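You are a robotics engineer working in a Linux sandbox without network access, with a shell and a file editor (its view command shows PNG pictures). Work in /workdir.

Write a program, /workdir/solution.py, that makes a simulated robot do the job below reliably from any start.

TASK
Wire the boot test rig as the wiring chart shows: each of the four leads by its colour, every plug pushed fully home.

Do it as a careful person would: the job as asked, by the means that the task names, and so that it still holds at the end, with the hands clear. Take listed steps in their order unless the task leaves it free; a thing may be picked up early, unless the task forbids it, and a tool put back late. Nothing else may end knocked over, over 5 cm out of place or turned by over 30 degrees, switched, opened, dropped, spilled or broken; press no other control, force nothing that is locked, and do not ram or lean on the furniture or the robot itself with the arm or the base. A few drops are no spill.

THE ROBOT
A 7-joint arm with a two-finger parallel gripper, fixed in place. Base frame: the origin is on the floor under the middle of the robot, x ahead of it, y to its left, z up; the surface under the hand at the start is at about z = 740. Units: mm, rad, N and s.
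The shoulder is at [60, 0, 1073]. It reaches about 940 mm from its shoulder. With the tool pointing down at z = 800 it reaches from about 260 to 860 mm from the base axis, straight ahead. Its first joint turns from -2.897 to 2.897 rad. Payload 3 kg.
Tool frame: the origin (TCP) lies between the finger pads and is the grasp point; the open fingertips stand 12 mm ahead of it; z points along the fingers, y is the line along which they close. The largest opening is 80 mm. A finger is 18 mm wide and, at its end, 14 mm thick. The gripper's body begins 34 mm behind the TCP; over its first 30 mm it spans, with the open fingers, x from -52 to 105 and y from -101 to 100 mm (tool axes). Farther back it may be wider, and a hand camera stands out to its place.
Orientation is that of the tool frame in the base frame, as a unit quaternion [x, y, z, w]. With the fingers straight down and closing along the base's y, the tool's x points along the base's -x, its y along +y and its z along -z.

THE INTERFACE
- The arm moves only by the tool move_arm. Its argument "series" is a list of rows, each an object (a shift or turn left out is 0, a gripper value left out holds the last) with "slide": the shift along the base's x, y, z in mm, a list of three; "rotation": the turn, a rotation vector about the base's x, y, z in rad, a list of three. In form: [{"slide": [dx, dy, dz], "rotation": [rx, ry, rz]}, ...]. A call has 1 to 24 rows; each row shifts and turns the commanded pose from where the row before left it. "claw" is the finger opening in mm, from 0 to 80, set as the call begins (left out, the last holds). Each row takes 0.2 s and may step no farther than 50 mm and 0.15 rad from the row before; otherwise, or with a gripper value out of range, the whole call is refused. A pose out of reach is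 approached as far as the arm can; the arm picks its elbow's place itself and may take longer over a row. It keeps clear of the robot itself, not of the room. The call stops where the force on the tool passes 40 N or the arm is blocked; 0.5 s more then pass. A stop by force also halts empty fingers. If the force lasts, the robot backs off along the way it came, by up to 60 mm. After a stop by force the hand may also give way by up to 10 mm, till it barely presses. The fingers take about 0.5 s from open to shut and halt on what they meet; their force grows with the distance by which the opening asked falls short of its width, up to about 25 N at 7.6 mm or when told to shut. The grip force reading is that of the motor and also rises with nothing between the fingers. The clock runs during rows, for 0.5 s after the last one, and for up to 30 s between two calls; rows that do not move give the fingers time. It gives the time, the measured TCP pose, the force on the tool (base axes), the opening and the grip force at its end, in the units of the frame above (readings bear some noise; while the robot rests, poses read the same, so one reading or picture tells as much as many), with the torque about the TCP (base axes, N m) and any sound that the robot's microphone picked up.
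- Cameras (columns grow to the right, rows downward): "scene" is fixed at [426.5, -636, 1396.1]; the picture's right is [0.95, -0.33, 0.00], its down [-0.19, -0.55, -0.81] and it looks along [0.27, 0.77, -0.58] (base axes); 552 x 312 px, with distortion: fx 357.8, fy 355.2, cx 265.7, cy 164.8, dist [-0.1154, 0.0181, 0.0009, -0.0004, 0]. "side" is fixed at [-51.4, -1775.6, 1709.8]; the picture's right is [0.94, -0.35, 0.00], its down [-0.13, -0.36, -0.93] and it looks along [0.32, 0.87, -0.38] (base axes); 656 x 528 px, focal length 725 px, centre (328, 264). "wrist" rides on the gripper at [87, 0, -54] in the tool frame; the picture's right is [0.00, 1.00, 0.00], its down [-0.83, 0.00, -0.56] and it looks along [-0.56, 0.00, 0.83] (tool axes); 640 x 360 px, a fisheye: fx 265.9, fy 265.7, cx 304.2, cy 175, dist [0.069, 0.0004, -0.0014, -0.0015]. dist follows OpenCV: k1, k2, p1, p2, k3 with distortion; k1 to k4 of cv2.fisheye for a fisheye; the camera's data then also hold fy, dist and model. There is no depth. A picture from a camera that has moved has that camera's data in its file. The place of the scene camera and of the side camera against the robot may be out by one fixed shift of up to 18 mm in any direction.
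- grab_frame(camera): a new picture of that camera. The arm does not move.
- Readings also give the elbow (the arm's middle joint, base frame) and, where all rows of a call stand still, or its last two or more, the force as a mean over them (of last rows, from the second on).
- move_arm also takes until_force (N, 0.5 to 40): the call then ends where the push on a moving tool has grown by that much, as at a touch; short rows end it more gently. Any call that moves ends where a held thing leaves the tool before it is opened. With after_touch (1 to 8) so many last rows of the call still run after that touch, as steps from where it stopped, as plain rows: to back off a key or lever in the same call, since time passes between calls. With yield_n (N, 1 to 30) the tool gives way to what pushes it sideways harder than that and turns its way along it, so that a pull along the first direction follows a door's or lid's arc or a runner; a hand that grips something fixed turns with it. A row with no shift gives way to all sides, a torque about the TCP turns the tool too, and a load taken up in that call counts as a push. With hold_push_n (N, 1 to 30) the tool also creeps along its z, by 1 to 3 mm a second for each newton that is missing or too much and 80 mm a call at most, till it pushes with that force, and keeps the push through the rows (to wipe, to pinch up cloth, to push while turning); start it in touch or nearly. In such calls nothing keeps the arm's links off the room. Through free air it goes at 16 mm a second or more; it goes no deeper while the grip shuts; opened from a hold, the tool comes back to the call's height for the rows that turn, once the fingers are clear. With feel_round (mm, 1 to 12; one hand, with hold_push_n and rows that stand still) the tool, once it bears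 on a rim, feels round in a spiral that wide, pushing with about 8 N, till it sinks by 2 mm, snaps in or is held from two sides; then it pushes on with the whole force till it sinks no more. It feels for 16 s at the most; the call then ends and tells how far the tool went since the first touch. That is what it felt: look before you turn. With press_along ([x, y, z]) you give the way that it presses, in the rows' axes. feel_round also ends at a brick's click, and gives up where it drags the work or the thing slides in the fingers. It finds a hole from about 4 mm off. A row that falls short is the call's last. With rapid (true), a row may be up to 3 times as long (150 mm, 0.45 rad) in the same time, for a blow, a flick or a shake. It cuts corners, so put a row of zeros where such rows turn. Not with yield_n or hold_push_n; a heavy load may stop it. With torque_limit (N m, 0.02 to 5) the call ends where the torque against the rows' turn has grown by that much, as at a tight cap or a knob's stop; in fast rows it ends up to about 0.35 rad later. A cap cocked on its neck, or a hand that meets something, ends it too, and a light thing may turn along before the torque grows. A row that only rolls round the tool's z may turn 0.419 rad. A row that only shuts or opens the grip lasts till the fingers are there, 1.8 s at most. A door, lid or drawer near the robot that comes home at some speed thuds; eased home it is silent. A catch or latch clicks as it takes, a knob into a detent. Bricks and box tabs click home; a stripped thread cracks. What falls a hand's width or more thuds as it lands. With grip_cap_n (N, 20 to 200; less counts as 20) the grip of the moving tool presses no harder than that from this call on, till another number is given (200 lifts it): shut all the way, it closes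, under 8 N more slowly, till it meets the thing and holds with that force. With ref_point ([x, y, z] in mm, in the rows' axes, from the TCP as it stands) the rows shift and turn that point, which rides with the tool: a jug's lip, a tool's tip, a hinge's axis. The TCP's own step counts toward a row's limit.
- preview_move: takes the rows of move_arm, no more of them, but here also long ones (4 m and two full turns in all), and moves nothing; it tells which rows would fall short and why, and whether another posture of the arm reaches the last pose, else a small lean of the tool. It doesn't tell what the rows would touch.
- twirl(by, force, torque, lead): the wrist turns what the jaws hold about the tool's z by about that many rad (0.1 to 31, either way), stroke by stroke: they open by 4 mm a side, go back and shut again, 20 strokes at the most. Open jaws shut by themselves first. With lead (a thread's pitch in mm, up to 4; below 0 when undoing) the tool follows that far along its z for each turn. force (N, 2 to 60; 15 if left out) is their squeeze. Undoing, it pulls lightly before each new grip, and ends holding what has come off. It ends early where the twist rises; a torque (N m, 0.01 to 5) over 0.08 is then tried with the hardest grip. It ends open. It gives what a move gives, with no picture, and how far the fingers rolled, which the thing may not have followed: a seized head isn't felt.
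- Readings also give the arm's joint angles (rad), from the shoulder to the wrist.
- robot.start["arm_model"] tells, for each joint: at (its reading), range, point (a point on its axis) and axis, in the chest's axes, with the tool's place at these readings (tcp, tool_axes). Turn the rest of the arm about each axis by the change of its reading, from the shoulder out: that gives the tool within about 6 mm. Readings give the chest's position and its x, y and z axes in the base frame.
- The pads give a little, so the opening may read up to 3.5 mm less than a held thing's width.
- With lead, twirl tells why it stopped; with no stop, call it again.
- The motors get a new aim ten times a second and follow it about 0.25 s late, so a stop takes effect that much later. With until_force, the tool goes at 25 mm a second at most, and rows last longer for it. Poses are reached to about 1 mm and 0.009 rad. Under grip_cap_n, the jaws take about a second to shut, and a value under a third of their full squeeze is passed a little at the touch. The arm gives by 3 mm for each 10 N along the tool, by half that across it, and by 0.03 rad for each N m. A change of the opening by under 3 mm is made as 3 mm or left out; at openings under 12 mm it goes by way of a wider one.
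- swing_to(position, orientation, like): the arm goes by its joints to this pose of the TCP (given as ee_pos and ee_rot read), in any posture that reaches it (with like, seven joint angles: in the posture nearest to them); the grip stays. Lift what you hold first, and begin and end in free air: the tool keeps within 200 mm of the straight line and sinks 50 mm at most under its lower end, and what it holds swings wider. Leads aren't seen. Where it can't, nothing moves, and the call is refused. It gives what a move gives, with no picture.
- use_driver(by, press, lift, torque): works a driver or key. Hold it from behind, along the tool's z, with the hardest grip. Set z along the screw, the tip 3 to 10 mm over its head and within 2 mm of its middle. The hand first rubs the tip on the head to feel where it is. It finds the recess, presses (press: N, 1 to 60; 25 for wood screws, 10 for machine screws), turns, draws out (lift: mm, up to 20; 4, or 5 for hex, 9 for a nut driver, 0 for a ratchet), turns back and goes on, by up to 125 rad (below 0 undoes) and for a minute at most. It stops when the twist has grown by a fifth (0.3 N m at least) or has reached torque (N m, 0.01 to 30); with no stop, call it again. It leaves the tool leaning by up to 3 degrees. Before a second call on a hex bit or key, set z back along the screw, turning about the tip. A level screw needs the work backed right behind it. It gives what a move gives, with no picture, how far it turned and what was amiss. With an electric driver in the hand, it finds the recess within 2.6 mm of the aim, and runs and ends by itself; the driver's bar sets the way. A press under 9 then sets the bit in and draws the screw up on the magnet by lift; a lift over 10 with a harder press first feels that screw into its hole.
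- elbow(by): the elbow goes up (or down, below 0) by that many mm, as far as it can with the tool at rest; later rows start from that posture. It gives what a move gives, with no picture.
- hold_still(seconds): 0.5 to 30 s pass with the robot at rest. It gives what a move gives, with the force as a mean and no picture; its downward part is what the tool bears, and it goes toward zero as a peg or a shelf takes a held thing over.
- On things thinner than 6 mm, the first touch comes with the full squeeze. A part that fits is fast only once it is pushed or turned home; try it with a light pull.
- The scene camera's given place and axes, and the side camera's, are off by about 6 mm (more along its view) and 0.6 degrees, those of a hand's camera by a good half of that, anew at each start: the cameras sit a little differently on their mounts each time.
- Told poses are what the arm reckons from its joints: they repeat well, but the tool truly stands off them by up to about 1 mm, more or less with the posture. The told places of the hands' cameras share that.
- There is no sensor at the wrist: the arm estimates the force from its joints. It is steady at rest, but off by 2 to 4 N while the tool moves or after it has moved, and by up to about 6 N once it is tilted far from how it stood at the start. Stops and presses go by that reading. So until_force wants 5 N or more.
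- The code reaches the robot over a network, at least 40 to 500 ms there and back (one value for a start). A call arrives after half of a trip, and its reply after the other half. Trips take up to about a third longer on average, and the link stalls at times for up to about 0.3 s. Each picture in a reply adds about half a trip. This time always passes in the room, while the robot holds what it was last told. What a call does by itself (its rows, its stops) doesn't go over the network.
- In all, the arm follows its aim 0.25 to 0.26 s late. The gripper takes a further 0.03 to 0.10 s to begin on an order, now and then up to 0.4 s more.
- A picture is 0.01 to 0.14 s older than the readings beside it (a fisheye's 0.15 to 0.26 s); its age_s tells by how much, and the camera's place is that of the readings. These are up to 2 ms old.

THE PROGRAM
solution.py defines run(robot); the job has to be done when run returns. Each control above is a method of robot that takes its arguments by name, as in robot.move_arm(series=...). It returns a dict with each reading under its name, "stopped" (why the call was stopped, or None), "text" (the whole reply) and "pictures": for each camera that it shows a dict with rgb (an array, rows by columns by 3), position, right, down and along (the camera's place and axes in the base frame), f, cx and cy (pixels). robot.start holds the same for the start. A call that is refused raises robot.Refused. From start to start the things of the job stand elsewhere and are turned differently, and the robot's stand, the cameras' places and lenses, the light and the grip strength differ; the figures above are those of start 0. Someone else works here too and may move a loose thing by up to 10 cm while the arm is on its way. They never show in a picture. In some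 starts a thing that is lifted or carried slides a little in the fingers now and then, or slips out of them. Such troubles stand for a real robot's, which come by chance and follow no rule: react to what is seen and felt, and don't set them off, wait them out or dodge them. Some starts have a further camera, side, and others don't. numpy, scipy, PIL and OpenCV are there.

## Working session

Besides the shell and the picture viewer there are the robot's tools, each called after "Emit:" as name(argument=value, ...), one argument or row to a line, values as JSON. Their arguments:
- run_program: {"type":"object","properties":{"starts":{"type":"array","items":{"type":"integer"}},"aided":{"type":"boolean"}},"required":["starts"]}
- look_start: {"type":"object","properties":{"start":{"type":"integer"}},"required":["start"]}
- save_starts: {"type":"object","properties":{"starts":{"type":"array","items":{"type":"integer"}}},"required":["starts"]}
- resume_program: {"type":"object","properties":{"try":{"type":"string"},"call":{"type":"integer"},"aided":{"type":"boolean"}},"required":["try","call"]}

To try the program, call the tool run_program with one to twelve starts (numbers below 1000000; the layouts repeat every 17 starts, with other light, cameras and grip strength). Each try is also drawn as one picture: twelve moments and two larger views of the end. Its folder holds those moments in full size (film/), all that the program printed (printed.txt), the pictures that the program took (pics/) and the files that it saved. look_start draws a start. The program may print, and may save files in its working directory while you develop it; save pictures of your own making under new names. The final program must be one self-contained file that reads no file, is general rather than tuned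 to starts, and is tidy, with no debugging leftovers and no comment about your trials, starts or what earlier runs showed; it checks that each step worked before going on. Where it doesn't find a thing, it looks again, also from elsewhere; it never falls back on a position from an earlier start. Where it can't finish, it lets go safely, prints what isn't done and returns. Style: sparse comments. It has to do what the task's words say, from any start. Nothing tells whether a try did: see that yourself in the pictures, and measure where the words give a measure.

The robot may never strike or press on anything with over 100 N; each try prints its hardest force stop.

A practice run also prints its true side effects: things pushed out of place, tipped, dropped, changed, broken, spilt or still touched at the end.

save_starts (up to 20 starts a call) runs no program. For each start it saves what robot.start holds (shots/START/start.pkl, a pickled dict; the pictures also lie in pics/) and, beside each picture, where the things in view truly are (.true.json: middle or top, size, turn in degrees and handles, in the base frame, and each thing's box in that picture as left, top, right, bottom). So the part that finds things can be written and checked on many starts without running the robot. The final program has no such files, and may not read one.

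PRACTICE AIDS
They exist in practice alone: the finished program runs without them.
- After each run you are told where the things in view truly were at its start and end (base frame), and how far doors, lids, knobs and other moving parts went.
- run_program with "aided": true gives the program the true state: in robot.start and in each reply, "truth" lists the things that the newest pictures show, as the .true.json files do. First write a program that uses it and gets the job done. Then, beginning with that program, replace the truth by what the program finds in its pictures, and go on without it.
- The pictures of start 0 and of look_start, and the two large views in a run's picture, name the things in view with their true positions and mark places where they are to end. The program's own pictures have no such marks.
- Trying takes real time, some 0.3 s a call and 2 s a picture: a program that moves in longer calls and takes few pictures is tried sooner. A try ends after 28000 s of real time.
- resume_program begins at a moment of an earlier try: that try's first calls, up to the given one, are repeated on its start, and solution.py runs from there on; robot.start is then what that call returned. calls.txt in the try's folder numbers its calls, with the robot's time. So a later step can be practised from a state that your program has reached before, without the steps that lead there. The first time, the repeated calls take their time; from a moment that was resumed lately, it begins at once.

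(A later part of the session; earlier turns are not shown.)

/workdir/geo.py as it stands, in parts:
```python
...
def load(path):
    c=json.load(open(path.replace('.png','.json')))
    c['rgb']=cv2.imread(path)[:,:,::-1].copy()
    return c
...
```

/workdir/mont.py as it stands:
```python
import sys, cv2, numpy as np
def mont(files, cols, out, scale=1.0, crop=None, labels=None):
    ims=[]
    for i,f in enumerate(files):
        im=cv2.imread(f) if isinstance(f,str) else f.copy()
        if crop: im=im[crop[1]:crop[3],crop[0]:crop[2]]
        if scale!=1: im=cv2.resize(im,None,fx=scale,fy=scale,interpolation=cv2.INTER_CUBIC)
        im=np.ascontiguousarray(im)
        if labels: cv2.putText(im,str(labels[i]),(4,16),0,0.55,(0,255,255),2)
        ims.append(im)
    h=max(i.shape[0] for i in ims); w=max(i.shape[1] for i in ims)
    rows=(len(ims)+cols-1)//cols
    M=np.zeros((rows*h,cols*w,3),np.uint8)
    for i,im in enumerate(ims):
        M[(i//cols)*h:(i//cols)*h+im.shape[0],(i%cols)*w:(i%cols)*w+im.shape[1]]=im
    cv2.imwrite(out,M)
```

```bash
cd /workdir; mkdir -p src; cat > src/a_base.py <<'E'
"""Wire the boot test rig: find the sockets and the leads, then plug in every end."""
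import itertools

import cv2
import numpy as np
from scipy import ndimage
from scipy.optimize import least_squares
from scipy.spatial.transform import Rotation

UP = np.array([0.0, 0.0, 1.0])

# The rig's frame: origin on the mat under the middle of the boot unit's panel,
# x into the instruments, y to the left. Lengths in mm.
MAT_LEVEL = 742.0
SOCKET_HEIGHT = 42.0
# name: (middle y, width, height, depth, panel colour)
UNITS = {
    "supply": (211, 146, 120, 135, (160, 165, 150)),
    "boot": (0, 205, 90, 125, (28, 65, 125)),
    "meter": (-195, 122, 108, 130, (150, 112, 15)),
    "dock": (-340, 98, 72, 125, (40, 45, 47)),
}
# name: (unit, y, colour of the surround)
SOCKETS = {
    "supply +": ("supply", 256, (160, 35, 30)),
    "supply GND": ("supply", 211, (35, 130, 55)),
    "supply -": ("supply", 166, (30, 32, 34)),
    "boot IN+": ("boot", 72, (160, 35, 30)),
    "boot IN-": ("boot", 24, (30, 32, 34)),
    "boot SENSE": ("boot", -24, (175, 155, 25)),
    "boot USB": ("boot", -72, (150, 160, 165)),
    "meter A": ("meter", -168, (115, 125, 120)),
    "meter V": ("meter", -222, (115, 125, 120)),
    "dock USB": ("dock", -340, (150, 160, 165)),
}
CHART = {
    "red": ("supply +", "boot IN+"),
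    "black": ("supply -", "boot IN-"),
    "yellow": ("boot SENSE", "meter V"),
    "white": ("boot USB", "dock USB"),
}
MAT_COLOUR = (55, 100, 75)


class Trouble(Exception):
    """A step did not work."""


def unit(v):
    return v / np.maximum(np.linalg.norm(v, axis=-1, keepdims=True), 1e-9)


def wrap(angle):
    return (angle + np.pi) % (2 * np.pi) - np.pi


def heading(yaw):
    return np.array([np.cos(yaw), np.sin(yaw), 0.0])


def frame(yaw, pitch=0.0, roll=0.0):
    """Axes with x along the heading; a positive pitch raises x."""
    return Rotation.from_euler("ZYX", [yaw, -pitch, roll]).as_matrix()


def tool_axes(yaw, pitch):
    """Fingers down, swung towards the heading by pitch, with the camera trailing."""
    return frame(yaw, pitch) * [-1, 1, -1]


def box_points(lo, hi, n=2):
    return np.array(list(itertools.product(*(np.linspace(a, b, n) for a, b in zip(lo, hi)))))


def sample(image, uv, outside=0.0):
    flat = uv.reshape(-1, 2).astype(np.float32)
    count = len(flat)
    flat = np.pad(flat, ((0, -count % 1024), (0, 0))).reshape(-1, 1024, 2)
    out = cv2.remap(image, flat, None, cv2.INTER_LINEAR, borderValue=(outside,) * 4)
    return out.reshape(-1, *image.shape[2:])[:count].reshape(uv.shape[:-1] + image.shape[2:])


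def tint(rgb):
    """Two colour ratios and the brightness, in logarithms."""
    c = np.log(np.asarray(rgb, np.float32) + 12)
    return np.stack([c[..., 0] - c[..., 1], c[..., 2] - c[..., 1], 0.5 * c.mean(-1)], -1)


class View:
    """A picture of the fisheye wrist camera, with its geometry."""

    def __init__(self, picture, tool_at, tool, opening, mount):
        self.rgb = np.asarray(picture["rgb"], np.float32)
        self.focal = np.array([picture["f"], picture.get("fy", picture["f"])])
        self.centre = np.array([picture["cx"], picture["cy"]])
        self.bend = np.append(np.asarray(picture["dist"], float)[3::-1], 1.0)
        self.told_at = np.asarray(picture["position"], float)
        axes = np.array([picture["right"], picture["down"], picture["along"]], float).T
        self.told_axes = Rotation.from_matrix(axes).as_matrix()
        self.tool_at, self.tool, self.opening = tool_at, tool, opening
        self.remount(mount)
        self.clear = self.unhidden()

    def remount(self, mount):
        self.at = self.told_at + self.told_axes @ mount[:3]
        self.axes = self.told_axes @ Rotation.from_rotvec(mount[3:]).as_matrix()

    def project(self, points):
        q = (points - self.at) @ self.axes
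        r = np.maximum(np.hypot(q[..., 0], q[..., 1]), 1e-9)
        angle = np.minimum(np.arctan2(r, q[..., 2]), 1.6)
        scale = angle * np.polyval(self.bend, angle ** 2) / r
        return self.centre + self.focal * q[..., :2] * scale[..., None]

    def outline(self, mask, points, value):
        hull = cv2.convexHull(np.round(self.project(points)).astype(np.int32))
        cv2.fillConvexPoly(mask, hull, value)

    def unhidden(self):
        """1 where the picture shows the room rather than the hand or the lens's rim."""
        rows, cols = np.indices(self.rgb.shape[:2])
        mask = (np.hypot(cols - self.centre[0], rows - self.centre[1]) < 1.14 * self.focal[0]).astype(np.float32)
        gap = self.opening / 2
        parts = [box_points((-22, y, -50), (22, y + 26, -30)) for y in range(-104, 104, 26)]
        for side in (1, -1):
            parts.append(box_points((-11, gap - 4, -10), (12, gap + 18, 15), 3) * [1, side, 1])
            parts.append(box_points((-12, gap + 2, -36), (13, gap + 31, -6), 3) * [1, side, 1])
        for part in parts:
            self.outline(mask, self.tool_at + part @ self.tool.T, 0)
        return mask


class Arm:
    """Moves by absolute poses and keeps track of the commanded one."""

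    def __init__(self, robot):
        self.robot = robot
        self.mount = np.zeros(6)
        self.reading = robot.start
        self.aim_at, self.aim = self.at, self.axes

    @property
    def at(self):
        return np.array(self.reading["ee_pos"], float)

    @property
    def axes(self):
        return Rotation.from_quat(self.reading["ee_rot"]).as_matrix()

    @property
    def opening(self):
        return self.reading["gripper_width"]

    def heard(self, sound):
        return any(line.startswith("heard") and sound in line for line in self.reading["text"].splitlines())

    def rows_to(self, poses, step):
        rows, at, axes = [], self.aim_at, self.aim
        for goal, goal_axes in poses:
            goal_axes = axes if goal_axes is None else goal_axes
            shift = goal - at
            turn = Rotation.from_matrix(goal_axes @ axes.T).as_rotvec()
            count = int(np.ceil(max(np.linalg.norm(shift) / step, np.linalg.norm(turn) / 0.12, 1)))
            rows += [{"slide": (shift / count).tolist(), "rotation": (turn / count).tolist()}] * count
            at, axes = goal, goal_axes
        return rows

    def send(self, rows, **options):
        """Runs the rows; False if they were stopped or fell short."""
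        for first in range(0, len(rows), 24):
            part = rows[first:first + 24]
            self.reading = self.robot.move_arm(series=part, **options)
            for row in part:
                self.aim_at = self.aim_at + row["slide"]
                self.aim = Rotation.from_rotvec(row["rotation"]).as_matrix() @ self.aim
            miss = np.linalg.norm(self.aim_at - self.at)
            skew = Rotation.from_matrix(self.aim @ self.axes.T).magnitude()
            if self.reading["stopped"] or miss > 6 or skew > 0.05:
                self.aim_at = self.at
                if skew > 0.015:
                    self.aim = self.axes
                return False
        return True

    def through(self, poses, step=40, rest=1, **options):
        return self.send(self.rows_to(poses, step) + self.still(rest), **options)

    def go(self, at, axes=None, **options):
        return self.through([(np.asarray(at, float), axes)], **options)

    def shift(self, by, **options):
        return self.go(self.aim_at + by, **options)

    def still(self, count):
        return [{"slide": [0.0] * 3, "rotation": [0.0] * 3}] * count

    def grip(self, opening):
        self.send(self.still(2), claw=float(opening))

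    def look(self):
        picture = self.robot.grab_frame(camera="wrist")["pictures"]["wrist"]
        return View(picture, self.at, self.axes, self.opening, self.mount)


E
cat > src/b_rig.py <<'E'
class Rig:
    """The place of the row of instruments and of each socket."""

    def __init__(self, origin, yaw):
        self.origin, self.yaw = np.asarray(origin, float), yaw
        self.sockets = {name: self.world((0, y, SOCKET_HEIGHT)) for name, (_, y, _) in SOCKETS.items()}

    def world(self, points):
        return self.origin + np.asarray(points, float) @ frame(self.yaw).T

    def local(self, points):
        return (np.asarray(points, float) - self.origin) @ frame(self.yaw)


def panel_samples():
    points, colours = [], []
    for owner, y, colour in SOCKETS.values():
        for a in np.arange(6) * np.pi / 3:
            points += [(0, y + r * np.cos(a), SOCKET_HEIGHT + 0.9 * r * np.sin(a)) for r in (6, 14)]
            colours += [colour, UNITS[owner][4]]
    for middle, width, _, _, colour in UNITS.values():
        for y in middle + np.linspace(-1, 1, 7) * (width / 2 - 6):
            points += [(0, y, 7), (0, y, 58), (-9, y, 0)]
            colours += [colour, colour, MAT_COLOUR]
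    return np.array(points, float), tint(colours)


def rig_mismatch(view, image, places):
    points, colours = panel_samples()
    costs = []
    for x, y, yaw in np.array_split(places, len(places) // 1000 + 1, axis=0) | np.newaxis if False else [c.T for c in np.array_split(places, len(places) // 1000 + 1)]:
        c, s = np.cos(yaw)[:, None], np.sin(yaw)[:, None]
        world = np.stack([x[:, None] + c * points[:, 0] - s * points[:, 1],
                          y[:, None] + s * points[:, 0] + c * points[:, 1],
                          np.broadcast_to(MAT_LEVEL + points[:, 2], (len(x), len(points)))], -1)
        error = sample(image, view.project(world), 9.0) - colours
        error[..., 2] -= np.clip(np.median(error[..., 2], axis=1), -0.4, 0.4)[:, None]
        costs.append(np.minimum(np.linalg.norm(error, axis=-1), 0.7).mean(1))
    return np.concatenate(costs)


def spot_rig(view):
    """The row's rough place, from the colours of its panels."""
    image = tint(view.rgb)
    image[view.clear == 0] = 9.0
    ranges = [np.arange(560, 960, 12), np.arange(-250, 550, 16), np.radians(np.arange(-12, 13, 4))]
    for steps in ((3, 4, 0.017), (1, 1.3, 0.005), None):
        places = np.array(list(itertools.product(*ranges)))
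        costs = rig_mismatch(view, image, places)
        best = places[costs.argmin()]
        if steps:
            ranges = [b + s * np.arange(-5, 6) for b, s in zip(best, steps)]
    return Rig((best[0], best[1], MAT_LEVEL), best[2]), costs.min()


def socket_pixel(view, rig, name, reach):
    """Where the picture shows the middle of a socket, or None."""
    owner, _, colour = SOCKETS[name]
    middle, pitch = rig.sockets[name], 0.4
    sight = middle - view.at
    if unit(sight) @ heading(rig.yaw) < 0.42 or np.linalg.norm(sight) > 380:
        return None
    across = heading(rig.yaw + np.pi / 2)
    size = 30 + int(reach / pitch)
    down, side = np.mgrid[-size:size + 1, -size:size + 1] * pitch
    uv = view.project(middle + side[..., None] * across + down[..., None] * UP)
    if sample(view.clear, uv[size - 30:size + 31:5, size - 30:size + 31:5]).min() < 1:
        return None
    v, u = np.abs(np.mgrid[-29:30, -29:30] * pitch)
    if "USB" in name:
        outer, inner = np.maximum(u - 10, v - 6), np.maximum(u - 6.7, v - 3.1)
    else:
        outer, inner = np.hypot(u, v) - 8.5, np.hypot(u, v) - 2.3
    model = np.array(UNITS[owner][4], float)
    for edge, paint in ((outer, colour), (inner, (25, 28, 28))):
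        cover = np.clip(0.5 - edge / 1.2, 0, 1)[..., None]
        model = model * (1 - cover) + cover * np.array(paint)
    match = cv2.matchTemplate(np.sqrt(sample(view.rgb, uv)), np.sqrt(model).astype(np.float32), cv2.TM_CCOEFF_NORMED)
    row, col = np.unravel_index(match.argmax(), match.shape)
    if match[row, col] < 0.7 or not (0 < row < len(match) - 1 and 0 < col < len(match) - 1):
        return None
    peak = [i + 0.5 * (a - c) / (a - 2 * b + c) - (len(match) - 1) / 2
            for i, (a, b, c) in ((col, match[row, col - 1:col + 2]), (row, match[row - 1:row + 2, col]))]
    return view.project(middle + pitch * (peak[0] * across + peak[1] * UP))


def refine_rig(rig, views, mount):
    """Fits the sockets and the camera's seat on the hand to all the views together."""
    names = list(SOCKETS)
    drawn = np.array([(0, SOCKETS[n][1], SOCKET_HEIGHT) for n in names], float)
    for reach in (10, 4):
        seen = []
        for view in views:
            found = {i: socket_pixel(view, rig, n, reach) for i, n in enumerate(names)}
            found = {i: uv for i, uv in found.items() if uv is not None}
            if found:
                seen.append((view, list(found), np.array(list(found.values()))))
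        counts = np.bincount([i for _, which, _ in seen for i in which], minlength=len(names))
        if (counts >= 2).sum() < 8:
            raise Trouble("too few sockets seen")

        def unpack(p):
            return p[6:9] + (drawn + p[10:40].reshape(-1, 3)) @ frame(p[9]).T

        def errors(p):
            points, out = unpack(p), [p[:3] / 3, p[3:6] / 0.006, p[10:40] / 0.7]
            for (view, which, uv), wobble in zip(seen, p[40:].reshape(-1, 6)):
                view.remount(p[:6] + wobble)
                miss = (view.project(points[which]) - uv).ravel() / 0.25
                out += [miss / (1 + (miss / 3) ** 2) ** 0.25, wobble[:3] / 0.35, wobble[3:] / 0.001]
            return np.concatenate(out)

        start = np.concatenate([mount, rig.origin, [rig.yaw], np.zeros(30 + 6 * len(seen))])
        fit = least_squares(errors, start, x_scale="jac", max_nfev=25).x
        mount, rig = fit[:6], Rig(fit[6:9], fit[9])
        rig.sockets = dict(zip(names, unpack(fit)))
        for view in views:
            view.remount(mount)
    return rig, mount


def find_rig(arm):
    # Hand places in the rig's frame, with heading and pitch in degrees.
    close_ups = [(-95, 215, 105, 20, 22), (-110, 120, 150, 0, 0), (-90, 20, 100, -25, 30),
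                 (-100, -70, 110, 25, 20), (-110, -200, 150, 0, 0), (-90, -300, 100, -20, 28)]
    for x, y, z in ((480, 120, 1000), (440, 280, 1040), (440, -60, 1040), (520, 120, 960)):
        arm.through([(np.array([*arm.aim_at[:2], max(arm.aim_at[2], 960)]), None),
                     (np.array([x, y, z], float), tool_axes(0, np.radians(18)))], claw=80.0)
        rig, mismatch = spot_rig(arm.look())
        if mismatch > 0.47:
            continue
        views = []
        for *at, yaw, pitch in close_ups:
            arm.go(rig.world(at), tool_axes(rig.yaw + np.radians(yaw), np.radians(pitch)), rest=2, claw=0.0)
            views.append(arm.look())
        try:
            rig, arm.mount = refine_rig(rig, views, arm.mount)
            return rig
        except Trouble as trouble:
            print(trouble)
    raise Trouble("the instruments were not found")


E
python3 - <<'E'
s=open('/workdir/src/b_rig.py').read()
a=s.index("    for x, y, yaw in np.array_split"); b=s.index("        c, s = np.cos(yaw)")
s=s[:a]+"    for chunk in np.array_split(places, len(places) // 1000 + 1):\n        x, y, yaw = chunk.T\n"+s[b:]
open('/workdir/src/b_rig.py','w').write(s)
E
cat > src/z_dev.py <<'E'


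# ---- development wrapper ----
import pickle as _pk, time as _tm, traceback as _tb
_LOG = []
def dbg(*a):
    with open('out.txt', 'a') as f:
        f.write(' '.join(str(np.round(x, 2)) if isinstance(x, (np.ndarray, float, np.floating)) else str(x) for x in a) + '\n')
_look, _send = Arm.look, Arm.send
def _dlook(self):
    r = self.robot.grab_frame(camera="wrist")
    p = dict(r["pictures"]["wrist"])
    v = View(p, self.at, self.axes, self.opening, self.mount)
    v.index = len(_LOG)
    v.truth = r.get('truth')
    p['rgb'] = cv2.imencode('.png', np.ascontiguousarray(p['rgb']))[1]
    _LOG.append(dict(pic=p, at=self.at, axes=self.axes, opening=self.opening, mount=self.mount.copy(), truth=r.get('truth'), time=self.reading['time']))
    dbg('      look', v.index)
    return v
def _dsend(self, rows, **o):
    ok = _send(self, rows, **o)
    l = self.reading
    extra = [x[:110] for x in l['text'].split('\n') if not x.startswith(('time', 'ee_', 'wrist_force', 'moment', 'gripper_', 'joint', 'elbow', 'chest', 'mean'))]
    e = Rotation.from_matrix(self.axes * [-1, 1, -1]).as_euler('ZYX', degrees=True).round(0)
    dbg('      move t', l['time'], l['ee_pos'], e * [1, -1, 1], 'F', l['wrist_force'], 'w', l['gripper_width'], l['gripper_force'], ok, o, extra, 'q', np.array(l['joint angles']).round(1).tolist())
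    return ok
Arm.look, Arm.send = _dlook, _dsend
_run = run
_EXTRA = {}
def run(robot):
    t = _tm.time()
    try:
        _run(robot)
    except Exception:
        dbg(_tb.format_exc())
        raise
    finally:
        _pk.dump(dict(views=_LOG, **_EXTRA), open('log.pkl', 'wb'))
        dbg('real', _tm.time() - t, 'cpu', _tm.process_time())
E
cat > src/x_collect.py <<'E'
def run(robot):
    arm = Arm(robot)
    rig = find_rig(arm)
    _EXTRA['rig'] = (rig.origin, rig.yaw, rig.sockets, arm.mount)
    dbg('rig', rig.origin, np.degrees(rig.yaw), arm.mount[:3], np.degrees(arm.mount[3:]))
    for y in (-400, -200, 0, 220):
        arm.go(rig.world((-130, y, 190)), tool_axes(0, np.radians(-12)), claw=80.0)
        v = arm.look()
    plugs = {}
    for e in _LOG[-4:]:
        t = e['truth']
        for p in (t['things'] if isinstance(t, dict) else t):
            if 'plug' in p['name']:
                plugs[tuple(p['centre'])] = p
    for c in sorted(plugs, key=lambda c: -c[1]):
        yaw = np.radians(plugs[c]['yaw'] + 90)
        at = np.array(c) + [0, 0, 75] + 10 * heading(yaw)
        if rig.local(at)[0] > -70:
            at += np.array([-70 - rig.local(at)[0], 0, 0]); yaw = 0
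        if not arm.go(at, tool_axes(yaw * .5, np.radians(10)), claw=30.0):
            dbg('short')
        arm.look()
E
cat > build.sh <<'E'
#!/bin/bash
cd /workdir; cat "$@" > solution.py; python3 -m py_compile solution.py
E
chmod +x build.sh; ./build.sh src/a_base.py src/b_rig.py src/x_collect.py src/z_dev.py
```

```text
(no output)
```

Emit:
run_program(
  starts=[4],
  aided=true,
)

```text
start 4: the program crashed; ended at 74 s after 56 calls; force stops 0; side effects: none; picture: runs/007_start4/film.png
truly, at the start (base frame, mm): red lead middle [567.0, 255.0, 744.0]; red plug middle [670.0, 310.0, 747.0], turned -96.0 degrees; red plug middle [656.0, 181.0, 747.0], turned -96.0 degrees; black lead middle [574.0, 462.0, 744.0]; black plug middle [683.0, 460.0, 747.0], turned -121.0 degrees; black plug middle [626.0, 366.0, 747.0], turned -121.0 degrees; yellow lead middle [579.0, -2.0, 745.0]; yellow plug middle [641.0, 106.0, 747.0], turned -66.0 degrees; yellow plug middle [699.0, -31.0, 747.0], turned -66.0 degrees; white lead middle [549.0, 123.0, 745.0]; white plug middle [649.0, 226.0, 746.0], turned -88.0 degrees; white plug middle [653.0, 26.0, 746.0], turned -88.0 degrees
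truly, at the end (base frame, mm): red lead middle [567.0, 255.0, 744.0]; red plug middle [670.0, 310.0, 747.0], turned -96.0 degrees; red plug middle [656.0, 181.0, 747.0], turned -96.0 degrees; black lead middle [574.0, 462.0, 744.0]; black plug middle [683.0, 460.0, 747.0], turned -121.0 degrees; black plug middle [626.0, 366.0, 747.0], turned -121.0 degrees; yellow lead middle [579.0, -2.0, 745.0]; yellow plug middle [641.0, 106.0, 747.0], turned -66.0 degrees; yellow plug middle [699.0, -31.0, 747.0], turned -66.0 degrees; white lead middle [549.0, 123.0, 745.0]; white plug middle [649.0, 226.0, 746.0], turned -88.0 degrees; white plug middle [653.0, 26.0, 746.0], turned -88.0 degrees; stock carton middle [943.0, -323.0, 785.0], turned 0.0 degrees; stock carton middle [945.0, -320.0, 755.0], turned -2.0 degrees
too few sockets seen
too few sockets seen
too few sockets seen
too few sockets seen
Traceback (most recent call last):
  File "solution.py", line 403, in run
    _run(robot)
    ~~~~^^^^^^^
  File "solution.py", line 351, in run
    rig = find_rig(arm)
  File "solution.py", line 346, in find_rig
    raise Trouble("the instruments were not found")
<run_path>.Trouble: the instruments were not found
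```

```bash
cd /workdir; grep -v look runs/007_start4/out.txt | cut -c1-250
```

```text
      move t 1.6 [479.6, 120.3, 999.6] [ 0. 18. -0.] F [-1.3, 2.1, 1.3] w 80.1 0.0 True {'claw': 80.0} [] q [0.3, -0.3, -0.0, 2.7, -0.2, 0.5, 0.5]
      move t 5.5 [633.3, 467.7, 847.1] [20. 22.  0.] F [-0.3, 1.9, 1.0] w 0.0 22.8 True {'claw': 0.0} [] q [0.6, 0.8, 0.1, 1.7, -0.5, 0.4, 0.7]
      move t 7.6 [618.0, 372.6, 892.4] [0. 0. 0.] F [1.0, 0.5, 0.4] w 0.0 23.2 True {'claw': 0.0} [] q [0.4, 0.6, 0.2, 1.7, -0.2, 0.8, 0.7]
      move t 10.0 [638.6, 272.5, 842.3] [-25.  30.   0.] F [0.1, -1.0, -1.0] w 0.0 22.3 True {'claw': 0.0} [] q [0.8, 0.6, -0.3, 2.0, -0.8, 0.4, 1.7]
      move t 12.7 [628.4, 181.9, 851.3] [25. 20. -0.] F [-0.2, 2.1, -0.5] w 0.0 22.4 True {'claw': 0.0} [] q [-0.2, 0.5, 0.4, 2.2, -0.6, 0.1, 0.3]
      move t 14.9 [617.8, 52.3, 892.5] [-0. -0. -0.] F [-0.5, -0.3, -0.3] w 0.0 22.6 True {'claw': 0.0} [] q [-0.4, 0.3, 0.5, 2.2, -0.2, 0.7, 0.3]
      move t 17.1 [638.3, -47.8, 842.1] [-20.  28.  -0.] F [-0.9, 2.2, 1.4] w 0.0 22.6 True {'claw': 0.0} [] q [0.2, 0.5, -0.4, 2.3, -1.1, -0.1, 1.3]
      move t 20.9 [438.8, 279.1, 1039.7] [ 0. 18. -0.] F [0.0, -0.7, 0.2] w 80.1 0.1 True {'claw': 80.0} [] q [0.3, -0.3, 0.4, 2.6, -0.1, 0.6, 0.8]
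      move t 24.5 [631.7, 466.8, 847.2] [20. 22. -0.] F [0.6, 0.1, 0.8] w 0.0 22.3 True {'claw': 0.0} [] q [0.4, 0.8, 0.3, 1.7, -0.8, 0.5, 0.9]
      move t 26.7 [616.6, 372.5, 892.5] [-0.  0.  0.] F [0.1, -0.9, 0.8] w 0.0 21.7 True {'claw': 0.0} [] q [0.2, 0.6, 0.5, 1.7, -0.4, 0.9, 0.8]
      move t 29.0 [636.9, 271.7, 842.6] [-25.  30.   0.] F [0.8, 1.1, 0.2] w 0.0 22.4 True {'claw': 0.0} [] q [0.5, 0.5, -0.0, 2.0, -1.0, 0.5, 1.8]
      move t 31.8 [627.4, 182.3, 852.3] [25. 20. -0.] F [-1.3, 1.5, 1.3] w 0.0 21.8 True {'claw': 0.0} [] q [-0.3, 0.5, 0.5, 2.2, -0.7, 0.2, 0.4]
      move t 34.0 [616.9, 52.2, 892.3] [ 0. -0.  0.] F [0.2, 0.9, 0.0] w 0.0 22.4 True {'claw': 0.0} [] q [-0.6, 0.4, 0.7, 2.2, -0.3, 0.7, 0.3]
      move t 36.1 [637.2, -47.5, 841.6] [-20.  28.   0.] F [0.0, 1.4, 0.6] w 0.0 22.3 True {'claw': 0.0} [] q [-0.0, 0.4, -0.2, 2.2, -1.3, -0.0, 1.5]
      move t 39.2 [438.7, -60.3, 1039.5] [ 0. 18. -0.] F [0.2, -1.5, 0.8] w 80.1 0.1 True {'claw': 80.0} [] q [-0.2, -0.6, 0.0, 2.8, 0.1, 0.6, -0.2]
      move t 44.0 [633.8, 464.8, 846.0] [20. 22. -0.] F [0.1, -0.6, 0.2] w 0.0 21.4 True {'claw': 0.0} [] q [0.4, 0.8, 0.4, 1.7, -0.8, 0.5, 0.9]
      move t 46.2 [617.7, 369.8, 891.1] [-1.  0. -0.] F [1.1, -0.9, 1.1] w 0.0 21.4 True {'claw': 0.0} [] q [0.1, 0.6, 0.5, 1.7, -0.4, 0.9, 0.8]
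      move t 48.5 [637.6, 269.5, 841.7] [-25.  30.   0.] F [-0.4, 0.3, 1.8] w 0.0 21.5 True {'claw': 0.0} [] q [0.4, 0.5, 0.0, 2.0, -1.0, 0.5, 1.8]
      move t 51.3 [627.5, 180.3, 851.4] [24. 20. -0.] F [1.2, 1.7, 0.9] w 0.0 21.2 True {'claw': 0.0} [] q [-0.3, 0.5, 0.5, 2.2, -0.8, 0.2, 0.4]
      move t 53.5 [616.7, 49.8, 891.6] [-0. -0.  0.] F [-1.5, 0.4, -1.1] w 0.0 21.5 True {'claw': 0.0} [] q [-0.6, 0.4, 0.7, 2.2, -0.4, 0.7, 0.3]
      move t 55.7 [636.8, -50.0, 841.9] [-20.  28.   0.] F [-0.1, 1.1, 0.4] w 0.0 21.2 True {'claw': 0.0} [] q [-0.1, 0.4, -0.1, 2.2, -1.3, 0.0, 1.5]
      move t 58.7 [518.5, 119.3, 959.5] [-0. 18. -0.] F [-0.2, 0.9, -1.2] w 80.1 0.1 True {'claw': 80.0} [] q [-0.1, -0.1, 0.4, 2.7, -0.1, 0.3, 0.4]
      move t 62.4 [632.3, 468.3, 846.7] [19. 22. -0.] F [-0.1, 0.1, 1.4] w 0.0 21.9 True {'claw': 0.0} [] q [0.3, 0.8, 0.4, 1.6, -0.8, 0.5, 0.9]
      move t 64.5 [616.9, 373.3, 892.1] [-0. -0. -0.] F [1.0, 1.6, -0.4] w 0.0 21.6 True {'claw': 0.0} [] q [0.1, 0.7, 0.5, 1.7, -0.4, 0.9, 0.8]
      move t 66.9 [636.2, 272.4, 842.6] [-26.  30.   0.] F [0.4, 0.1, 0.9] w 0.0 21.5 True {'claw': 0.0} [] q [0.4, 0.5, 0.0, 2.0, -1.0, 0.5, 1.8]
      move t 69.7 [626.0, 182.9, 851.4] [24. 20.  0.] F [0.9, 0.7, 0.1] w 0.0 21.7 True {'claw': 0.0} [] q [-0.3, 0.5, 0.5, 2.2, -0.8, 0.2, 0.4]
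      move t 72.0 [615.1, 52.7, 891.2] [-0. -0. -0.] F [-0.8, 0.6, 0.2] w 0.0 21.1 True {'claw': 0.0} [] q [-0.6, 0.4, 0.7, 2.2, -0.4, 0.7, 0.4]
      move t 74.2 [634.8, -47.0, 841.6] [-20.  28.  -0.] F [0.3, 0.2, 0.5] w 0.0 22.3 True {'claw': 0.0} [] q [-0.1, 0.4, -0.2, 2.2, -1.3, 0.0, 1.5]
Traceback (most recent call last):
  File "solution.py", line 403, in run
    _run(robot)
    ~~~~^^^^^^^
  File "solution.py", line 351, in run
    rig = find_rig(arm)
  File "solution.py", line 346, in find_rig
    raise Trouble("the instruments were not found")
<run_path>.Trouble: the instruments were not found

real 100.95 cpu 4.51
```

```bash
cd /workdir; cat > off.py <<'E'
import pickle, glob, sys, time
from mont import mont
for _f in sorted(glob.glob('/workdir/src/[a-m]_*.py')):
    exec(compile(open(_f).read(), _f, 'exec'))
def load_log(d):
    if isinstance(d,int): d=glob.glob('/workdir/runs/%03d_*'%d)[0]
    return pickle.load(open(d+'/log.pkl','rb'))
def get_view(L,i,mount=None):
    e=L['views'][i]; p=dict(e['pic']); p['rgb']=cv2.imdecode(p['rgb'],1)
    v=View(p,e['at'],e['axes'],e['opening'],e['mount'] if mount is None else mount); v.index=i
    t=e['truth']; v.truth=(t['things'] if isinstance(t,dict) else t) if t else []
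    return v
def get_rig(L):
    o,y,s,m=L['rig']; r=Rig(o,y); r.sockets=s; return r
def bgr(a): return np.ascontiguousarray(np.clip(a,0,255).astype(np.uint8)[:,:,::-1])
def up(a): return np.ascontiguousarray(a[::-1,::-1])
E
cat > t4.py <<'E'
from off import *
L=load_log(7); V=[get_view(L,i) for i in range(7)]
rig,m=spot_rig(V[0]); print(rig.origin,rig.yaw,m)
ims=[]
for v in V[1:]:
    im=bgr(v.rgb*(0.6+0.4*v.clear[...,None]))
    for n in SOCKETS:
        uv=socket_pixel(v,rig,n,10)
        cv2.circle(im,tuple(int(a) for a in v.project(rig.sockets[n])),2,(255,0,255),-1)
        if uv is not None: cv2.circle(im,tuple(int(a) for a in uv),6,(0,255,255),1)
    ims.append(up(im)[:220])
mont(ims,2,'v/a.png')
E
python3 t4.py
```

```text
[729.  252.7 742. ] 0.0 0.23824108
```

View /workdir/v/a.png

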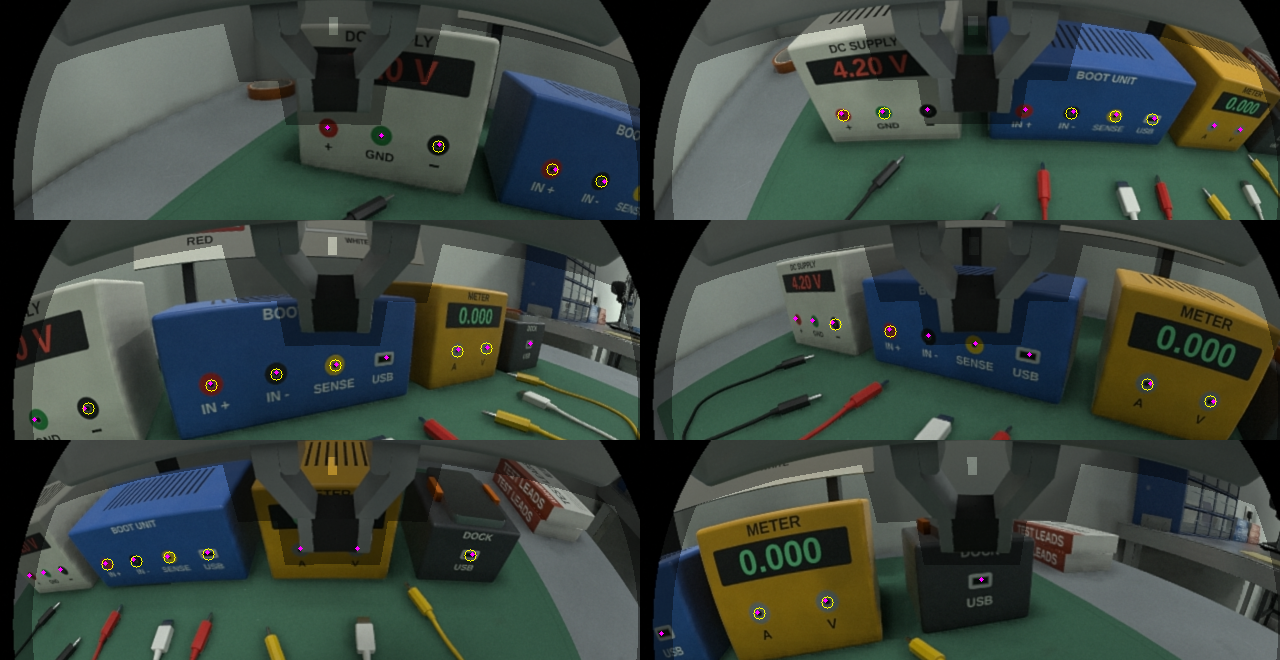

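```bash
cd /workdir; python3 - <<'E'
s=open('src/a_base.py').read()
s=s.replace("box_points((-22, y, -50), (22, y + 26, -30))","box_points((-22, y, -56), (22, y + 26, -31))")
s=s.replace("box_points((-11, gap - 4, -10), (12, gap + 18, 15), 3)","box_points((-10, gap - 3.5, -9), (10.5, gap + 17, 14), 3)")
open('src/a_base.py','w').write(s)
s=open('src/b_rig.py').read()
a=s.index("    close_ups = ["); b=s.index("    for x, y, z in ((480")
s=s[:a]+"""    close_ups = [(-80, 215, 115, 18, 22), (-65, 150, 160, 0, 0), (-80, 40, 110, -20, 26),
                 (-85, -60, 125, 20, 18), (-65, -250, 160, 0, 0), (-80, -290, 115, -20, 22)]
"""+s[b:]
s=s.replace("rest=2, claw=0.0)","rest=2)")
open('src/b_rig.py','w').write(s)
E
./build.sh src/a_base.py src/b_rig.py src/x_collect.py src/z_dev.py
```

```text
(no output)
```

Emit:
run_program(
  starts=[4,0,12],
  aided=true,
)

```text
start 4: the program ran to its end; ended at 38 s after 38 calls; force stops 0; side effects: none; picture: runs/008_start4/film.png
truly, at the start (base frame, mm): red lead middle [567.0, 255.0, 744.0]; red plug middle [670.0, 310.0, 747.0], turned -96.0 degrees; red plug middle [656.0, 181.0, 747.0], turned -96.0 degrees; black lead middle [574.0, 462.0, 744.0]; black plug middle [683.0, 460.0, 747.0], turned -121.0 degrees; black plug middle [626.0, 366.0, 747.0], turned -121.0 degrees; yellow lead middle [579.0, -2.0, 745.0]; yellow plug middle [641.0, 106.0, 747.0], turned -66.0 degrees; yellow plug middle [699.0, -31.0, 747.0], turned -66.0 degrees; white lead middle [549.0, 123.0, 745.0]; white plug middle [649.0, 226.0, 746.0], turned -88.0 degrees; white plug middle [653.0, 26.0, 746.0], turned -88.0 degrees
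truly, at the end (base frame, mm): red lead middle [567.0, 255.0, 744.0]; red plug middle [670.0, 310.0, 747.0], turned -96.0 degrees; red plug middle [656.0, 181.0, 747.0], turned -96.0 degrees; black lead middle [574.0, 462.0, 744.0]; black plug middle [683.0, 460.0, 747.0], turned -121.0 degrees; black plug middle [626.0, 366.0, 747.0], turned -121.0 degrees; yellow lead middle [579.0, -2.0, 745.0]; yellow plug middle [641.0, 106.0, 747.0], turned -66.0 degrees; yellow plug middle [699.0, -31.0, 747.0], turned -66.0 degrees; white lead middle [549.0, 123.0, 745.0]; white plug middle [649.0, 226.0, 746.0], turned -88.0 degrees; white plug middle [653.0, 26.0, 746.0], turned -88.0 degrees; stock carton middle [943.0, -323.0, 785.0], turned 0.0 degrees; stock carton middle [945.0, -320.0, 755.0], turned -2.0 degrees

start 0: the program ran to its end; ended at 41 s after 38 calls; force stops 0; side effects: none; picture: runs/008_start0/film.png
truly, at the start (base frame, mm): red lead middle [618.0, 177.0, 744.0]; red plug middle [727.0, 216.0, 747.0], turned -104.0 degrees; red plug middle [695.0, 90.0, 747.0], turned -104.0 degrees; black lead middle [644.0, 306.0, 744.0]; black plug middle [720.0, 383.0, 747.0], turned -75.0 degrees; black plug middle [748.0, 277.0, 747.0], turned -75.0 degrees; yellow lead middle [708.0, -152.0, 744.0]; yellow plug middle [838.0, -121.0, 747.0], turned -119.0 degrees; yellow plug middle [765.0, -249.0, 747.0], turned -119.0 degrees; white lead middle [570.0, 2.0, 744.0]; white plug middle [619.0, 135.0, 747.0], turned -65.0 degrees; white plug middle [705.0, -45.0, 746.0], turned -65.0 degrees
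truly, at the end (base frame, mm): red lead middle [618.0, 177.0, 744.0]; red plug middle [727.0, 216.0, 747.0], turned -104.0 degrees; red plug middle [695.0, 90.0, 747.0], turned -104.0 degrees; black lead middle [644.0, 306.0, 744.0]; black plug middle [720.0, 383.0, 747.0], turned -75.0 degrees; black plug middle [748.0, 277.0, 747.0], turned -75.0 degrees; yellow lead middle [708.0, -152.0, 744.0]; yellow plug middle [765.0, -249.0, 747.0], turned -119.0 degrees; white lead middle [570.0, 2.0, 744.0]; white plug middle [619.0, 135.0, 747.0], turned -65.0 degrees; white plug middle [705.0, -45.0, 746.0], turned -65.0 degrees; stock carton middle [993.0, -423.0, 785.0], turned 0.0 degrees; stock carton middle [995.0, -420.0, 755.0], turned -2.0 degrees

start 12: the program ran to its end; ended at 44 s after 38 calls; force stops 0; side effects: none; picture: runs/008_start12/film.png
truly, at the start (base frame, mm): red lead middle [596.0, 364.0, 745.0]; red plug middle [693.0, 428.0, 747.0], turned -90.0 degrees; red plug middle [691.0, 299.0, 747.0], turned -90.0 degrees; black lead middle [609.0, 402.0, 744.0]; black plug middle [680.0, 483.0, 747.0], turned -71.0 degrees; black plug middle [715.0, 378.0, 747.0], turned -74.0 degrees; yellow lead middle [586.0, -103.0, 744.0]; yellow plug middle [674.0, -16.0, 747.0], turned -83.0 degrees; yellow plug middle [694.0, -165.0, 747.0], turned -83.0 degrees; white lead middle [576.0, 167.0, 744.0]; white plug middle [698.0, 241.0, 746.0], turned -103.0 degrees; white plug middle [651.0, 46.0, 746.0], turned -103.0 degrees
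truly, at the end (base frame, mm): red lead middle [596.0, 364.0, 745.0]; red plug middle [693.0, 428.0, 747.0], turned -90.0 degrees; red plug middle [691.0, 299.0, 747.0], turned -90.0 degrees; black lead middle [609.0, 402.0, 744.0]; black plug middle [680.0, 483.0, 747.0], turned -71.0 degrees; black plug middle [715.0, 378.0, 747.0], turned -74.0 degrees; yellow lead middle [586.0, -103.0, 744.0]; yellow plug middle [674.0, -16.0, 747.0], turned -83.0 degrees; yellow plug middle [694.0, -165.0, 747.0], turned -83.0 degrees; white lead middle [576.0, 167.0, 744.0]; white plug middle [698.0, 241.0, 746.0], turned -103.0 degrees; white plug middle [651.0, 46.0, 746.0], turned -103.0 degrees; stock carton middle [943.0, -323.0, 785.0], turned 0.0 degrees; stock carton middle [945.0, -320.0, 755.0], turned -2.0 degrees
```

```bash
cd /workdir; grep -h -E "^rig|False|real|short" runs/00[89]*/out.txt runs/010*/out.txt | cut -c1-250
```

```text
rig [778.96 156.37 744.38] -0.03 [2.84 2.69 5.26] [-0.54  0.02  0.1 ]
real 63.2 cpu 2.1
rig [731.15 256.04 742.73] -0.02 [-1.42 -1.77  7.62] [-0.09 -0.06 -0.09]
real 66.66 cpu 2.31
rig [729.4  254.34 742.41] 0.0 [ 0.5   0.55 -3.84] [-0.17  0.24 -0.01]
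real 64.61 cpu 2.38
grep: runs/010*/out.txt: No such file or directory
```

```bash
cd /workdir; cat > t5.py <<'E'
from off import *
ims=[]
for s in (4,0,12):
    L=load_log(f'runs/008_start{s}')
    for i in (0,8):
        v=get_view(L,i)
        ims.append(up(bgr(v.rgb*1.4))[0:140,130:260]); 
mont(ims,6,'v/a.png',scale=2.4)
E
python3 t5.py
```

```text
(no output)
```

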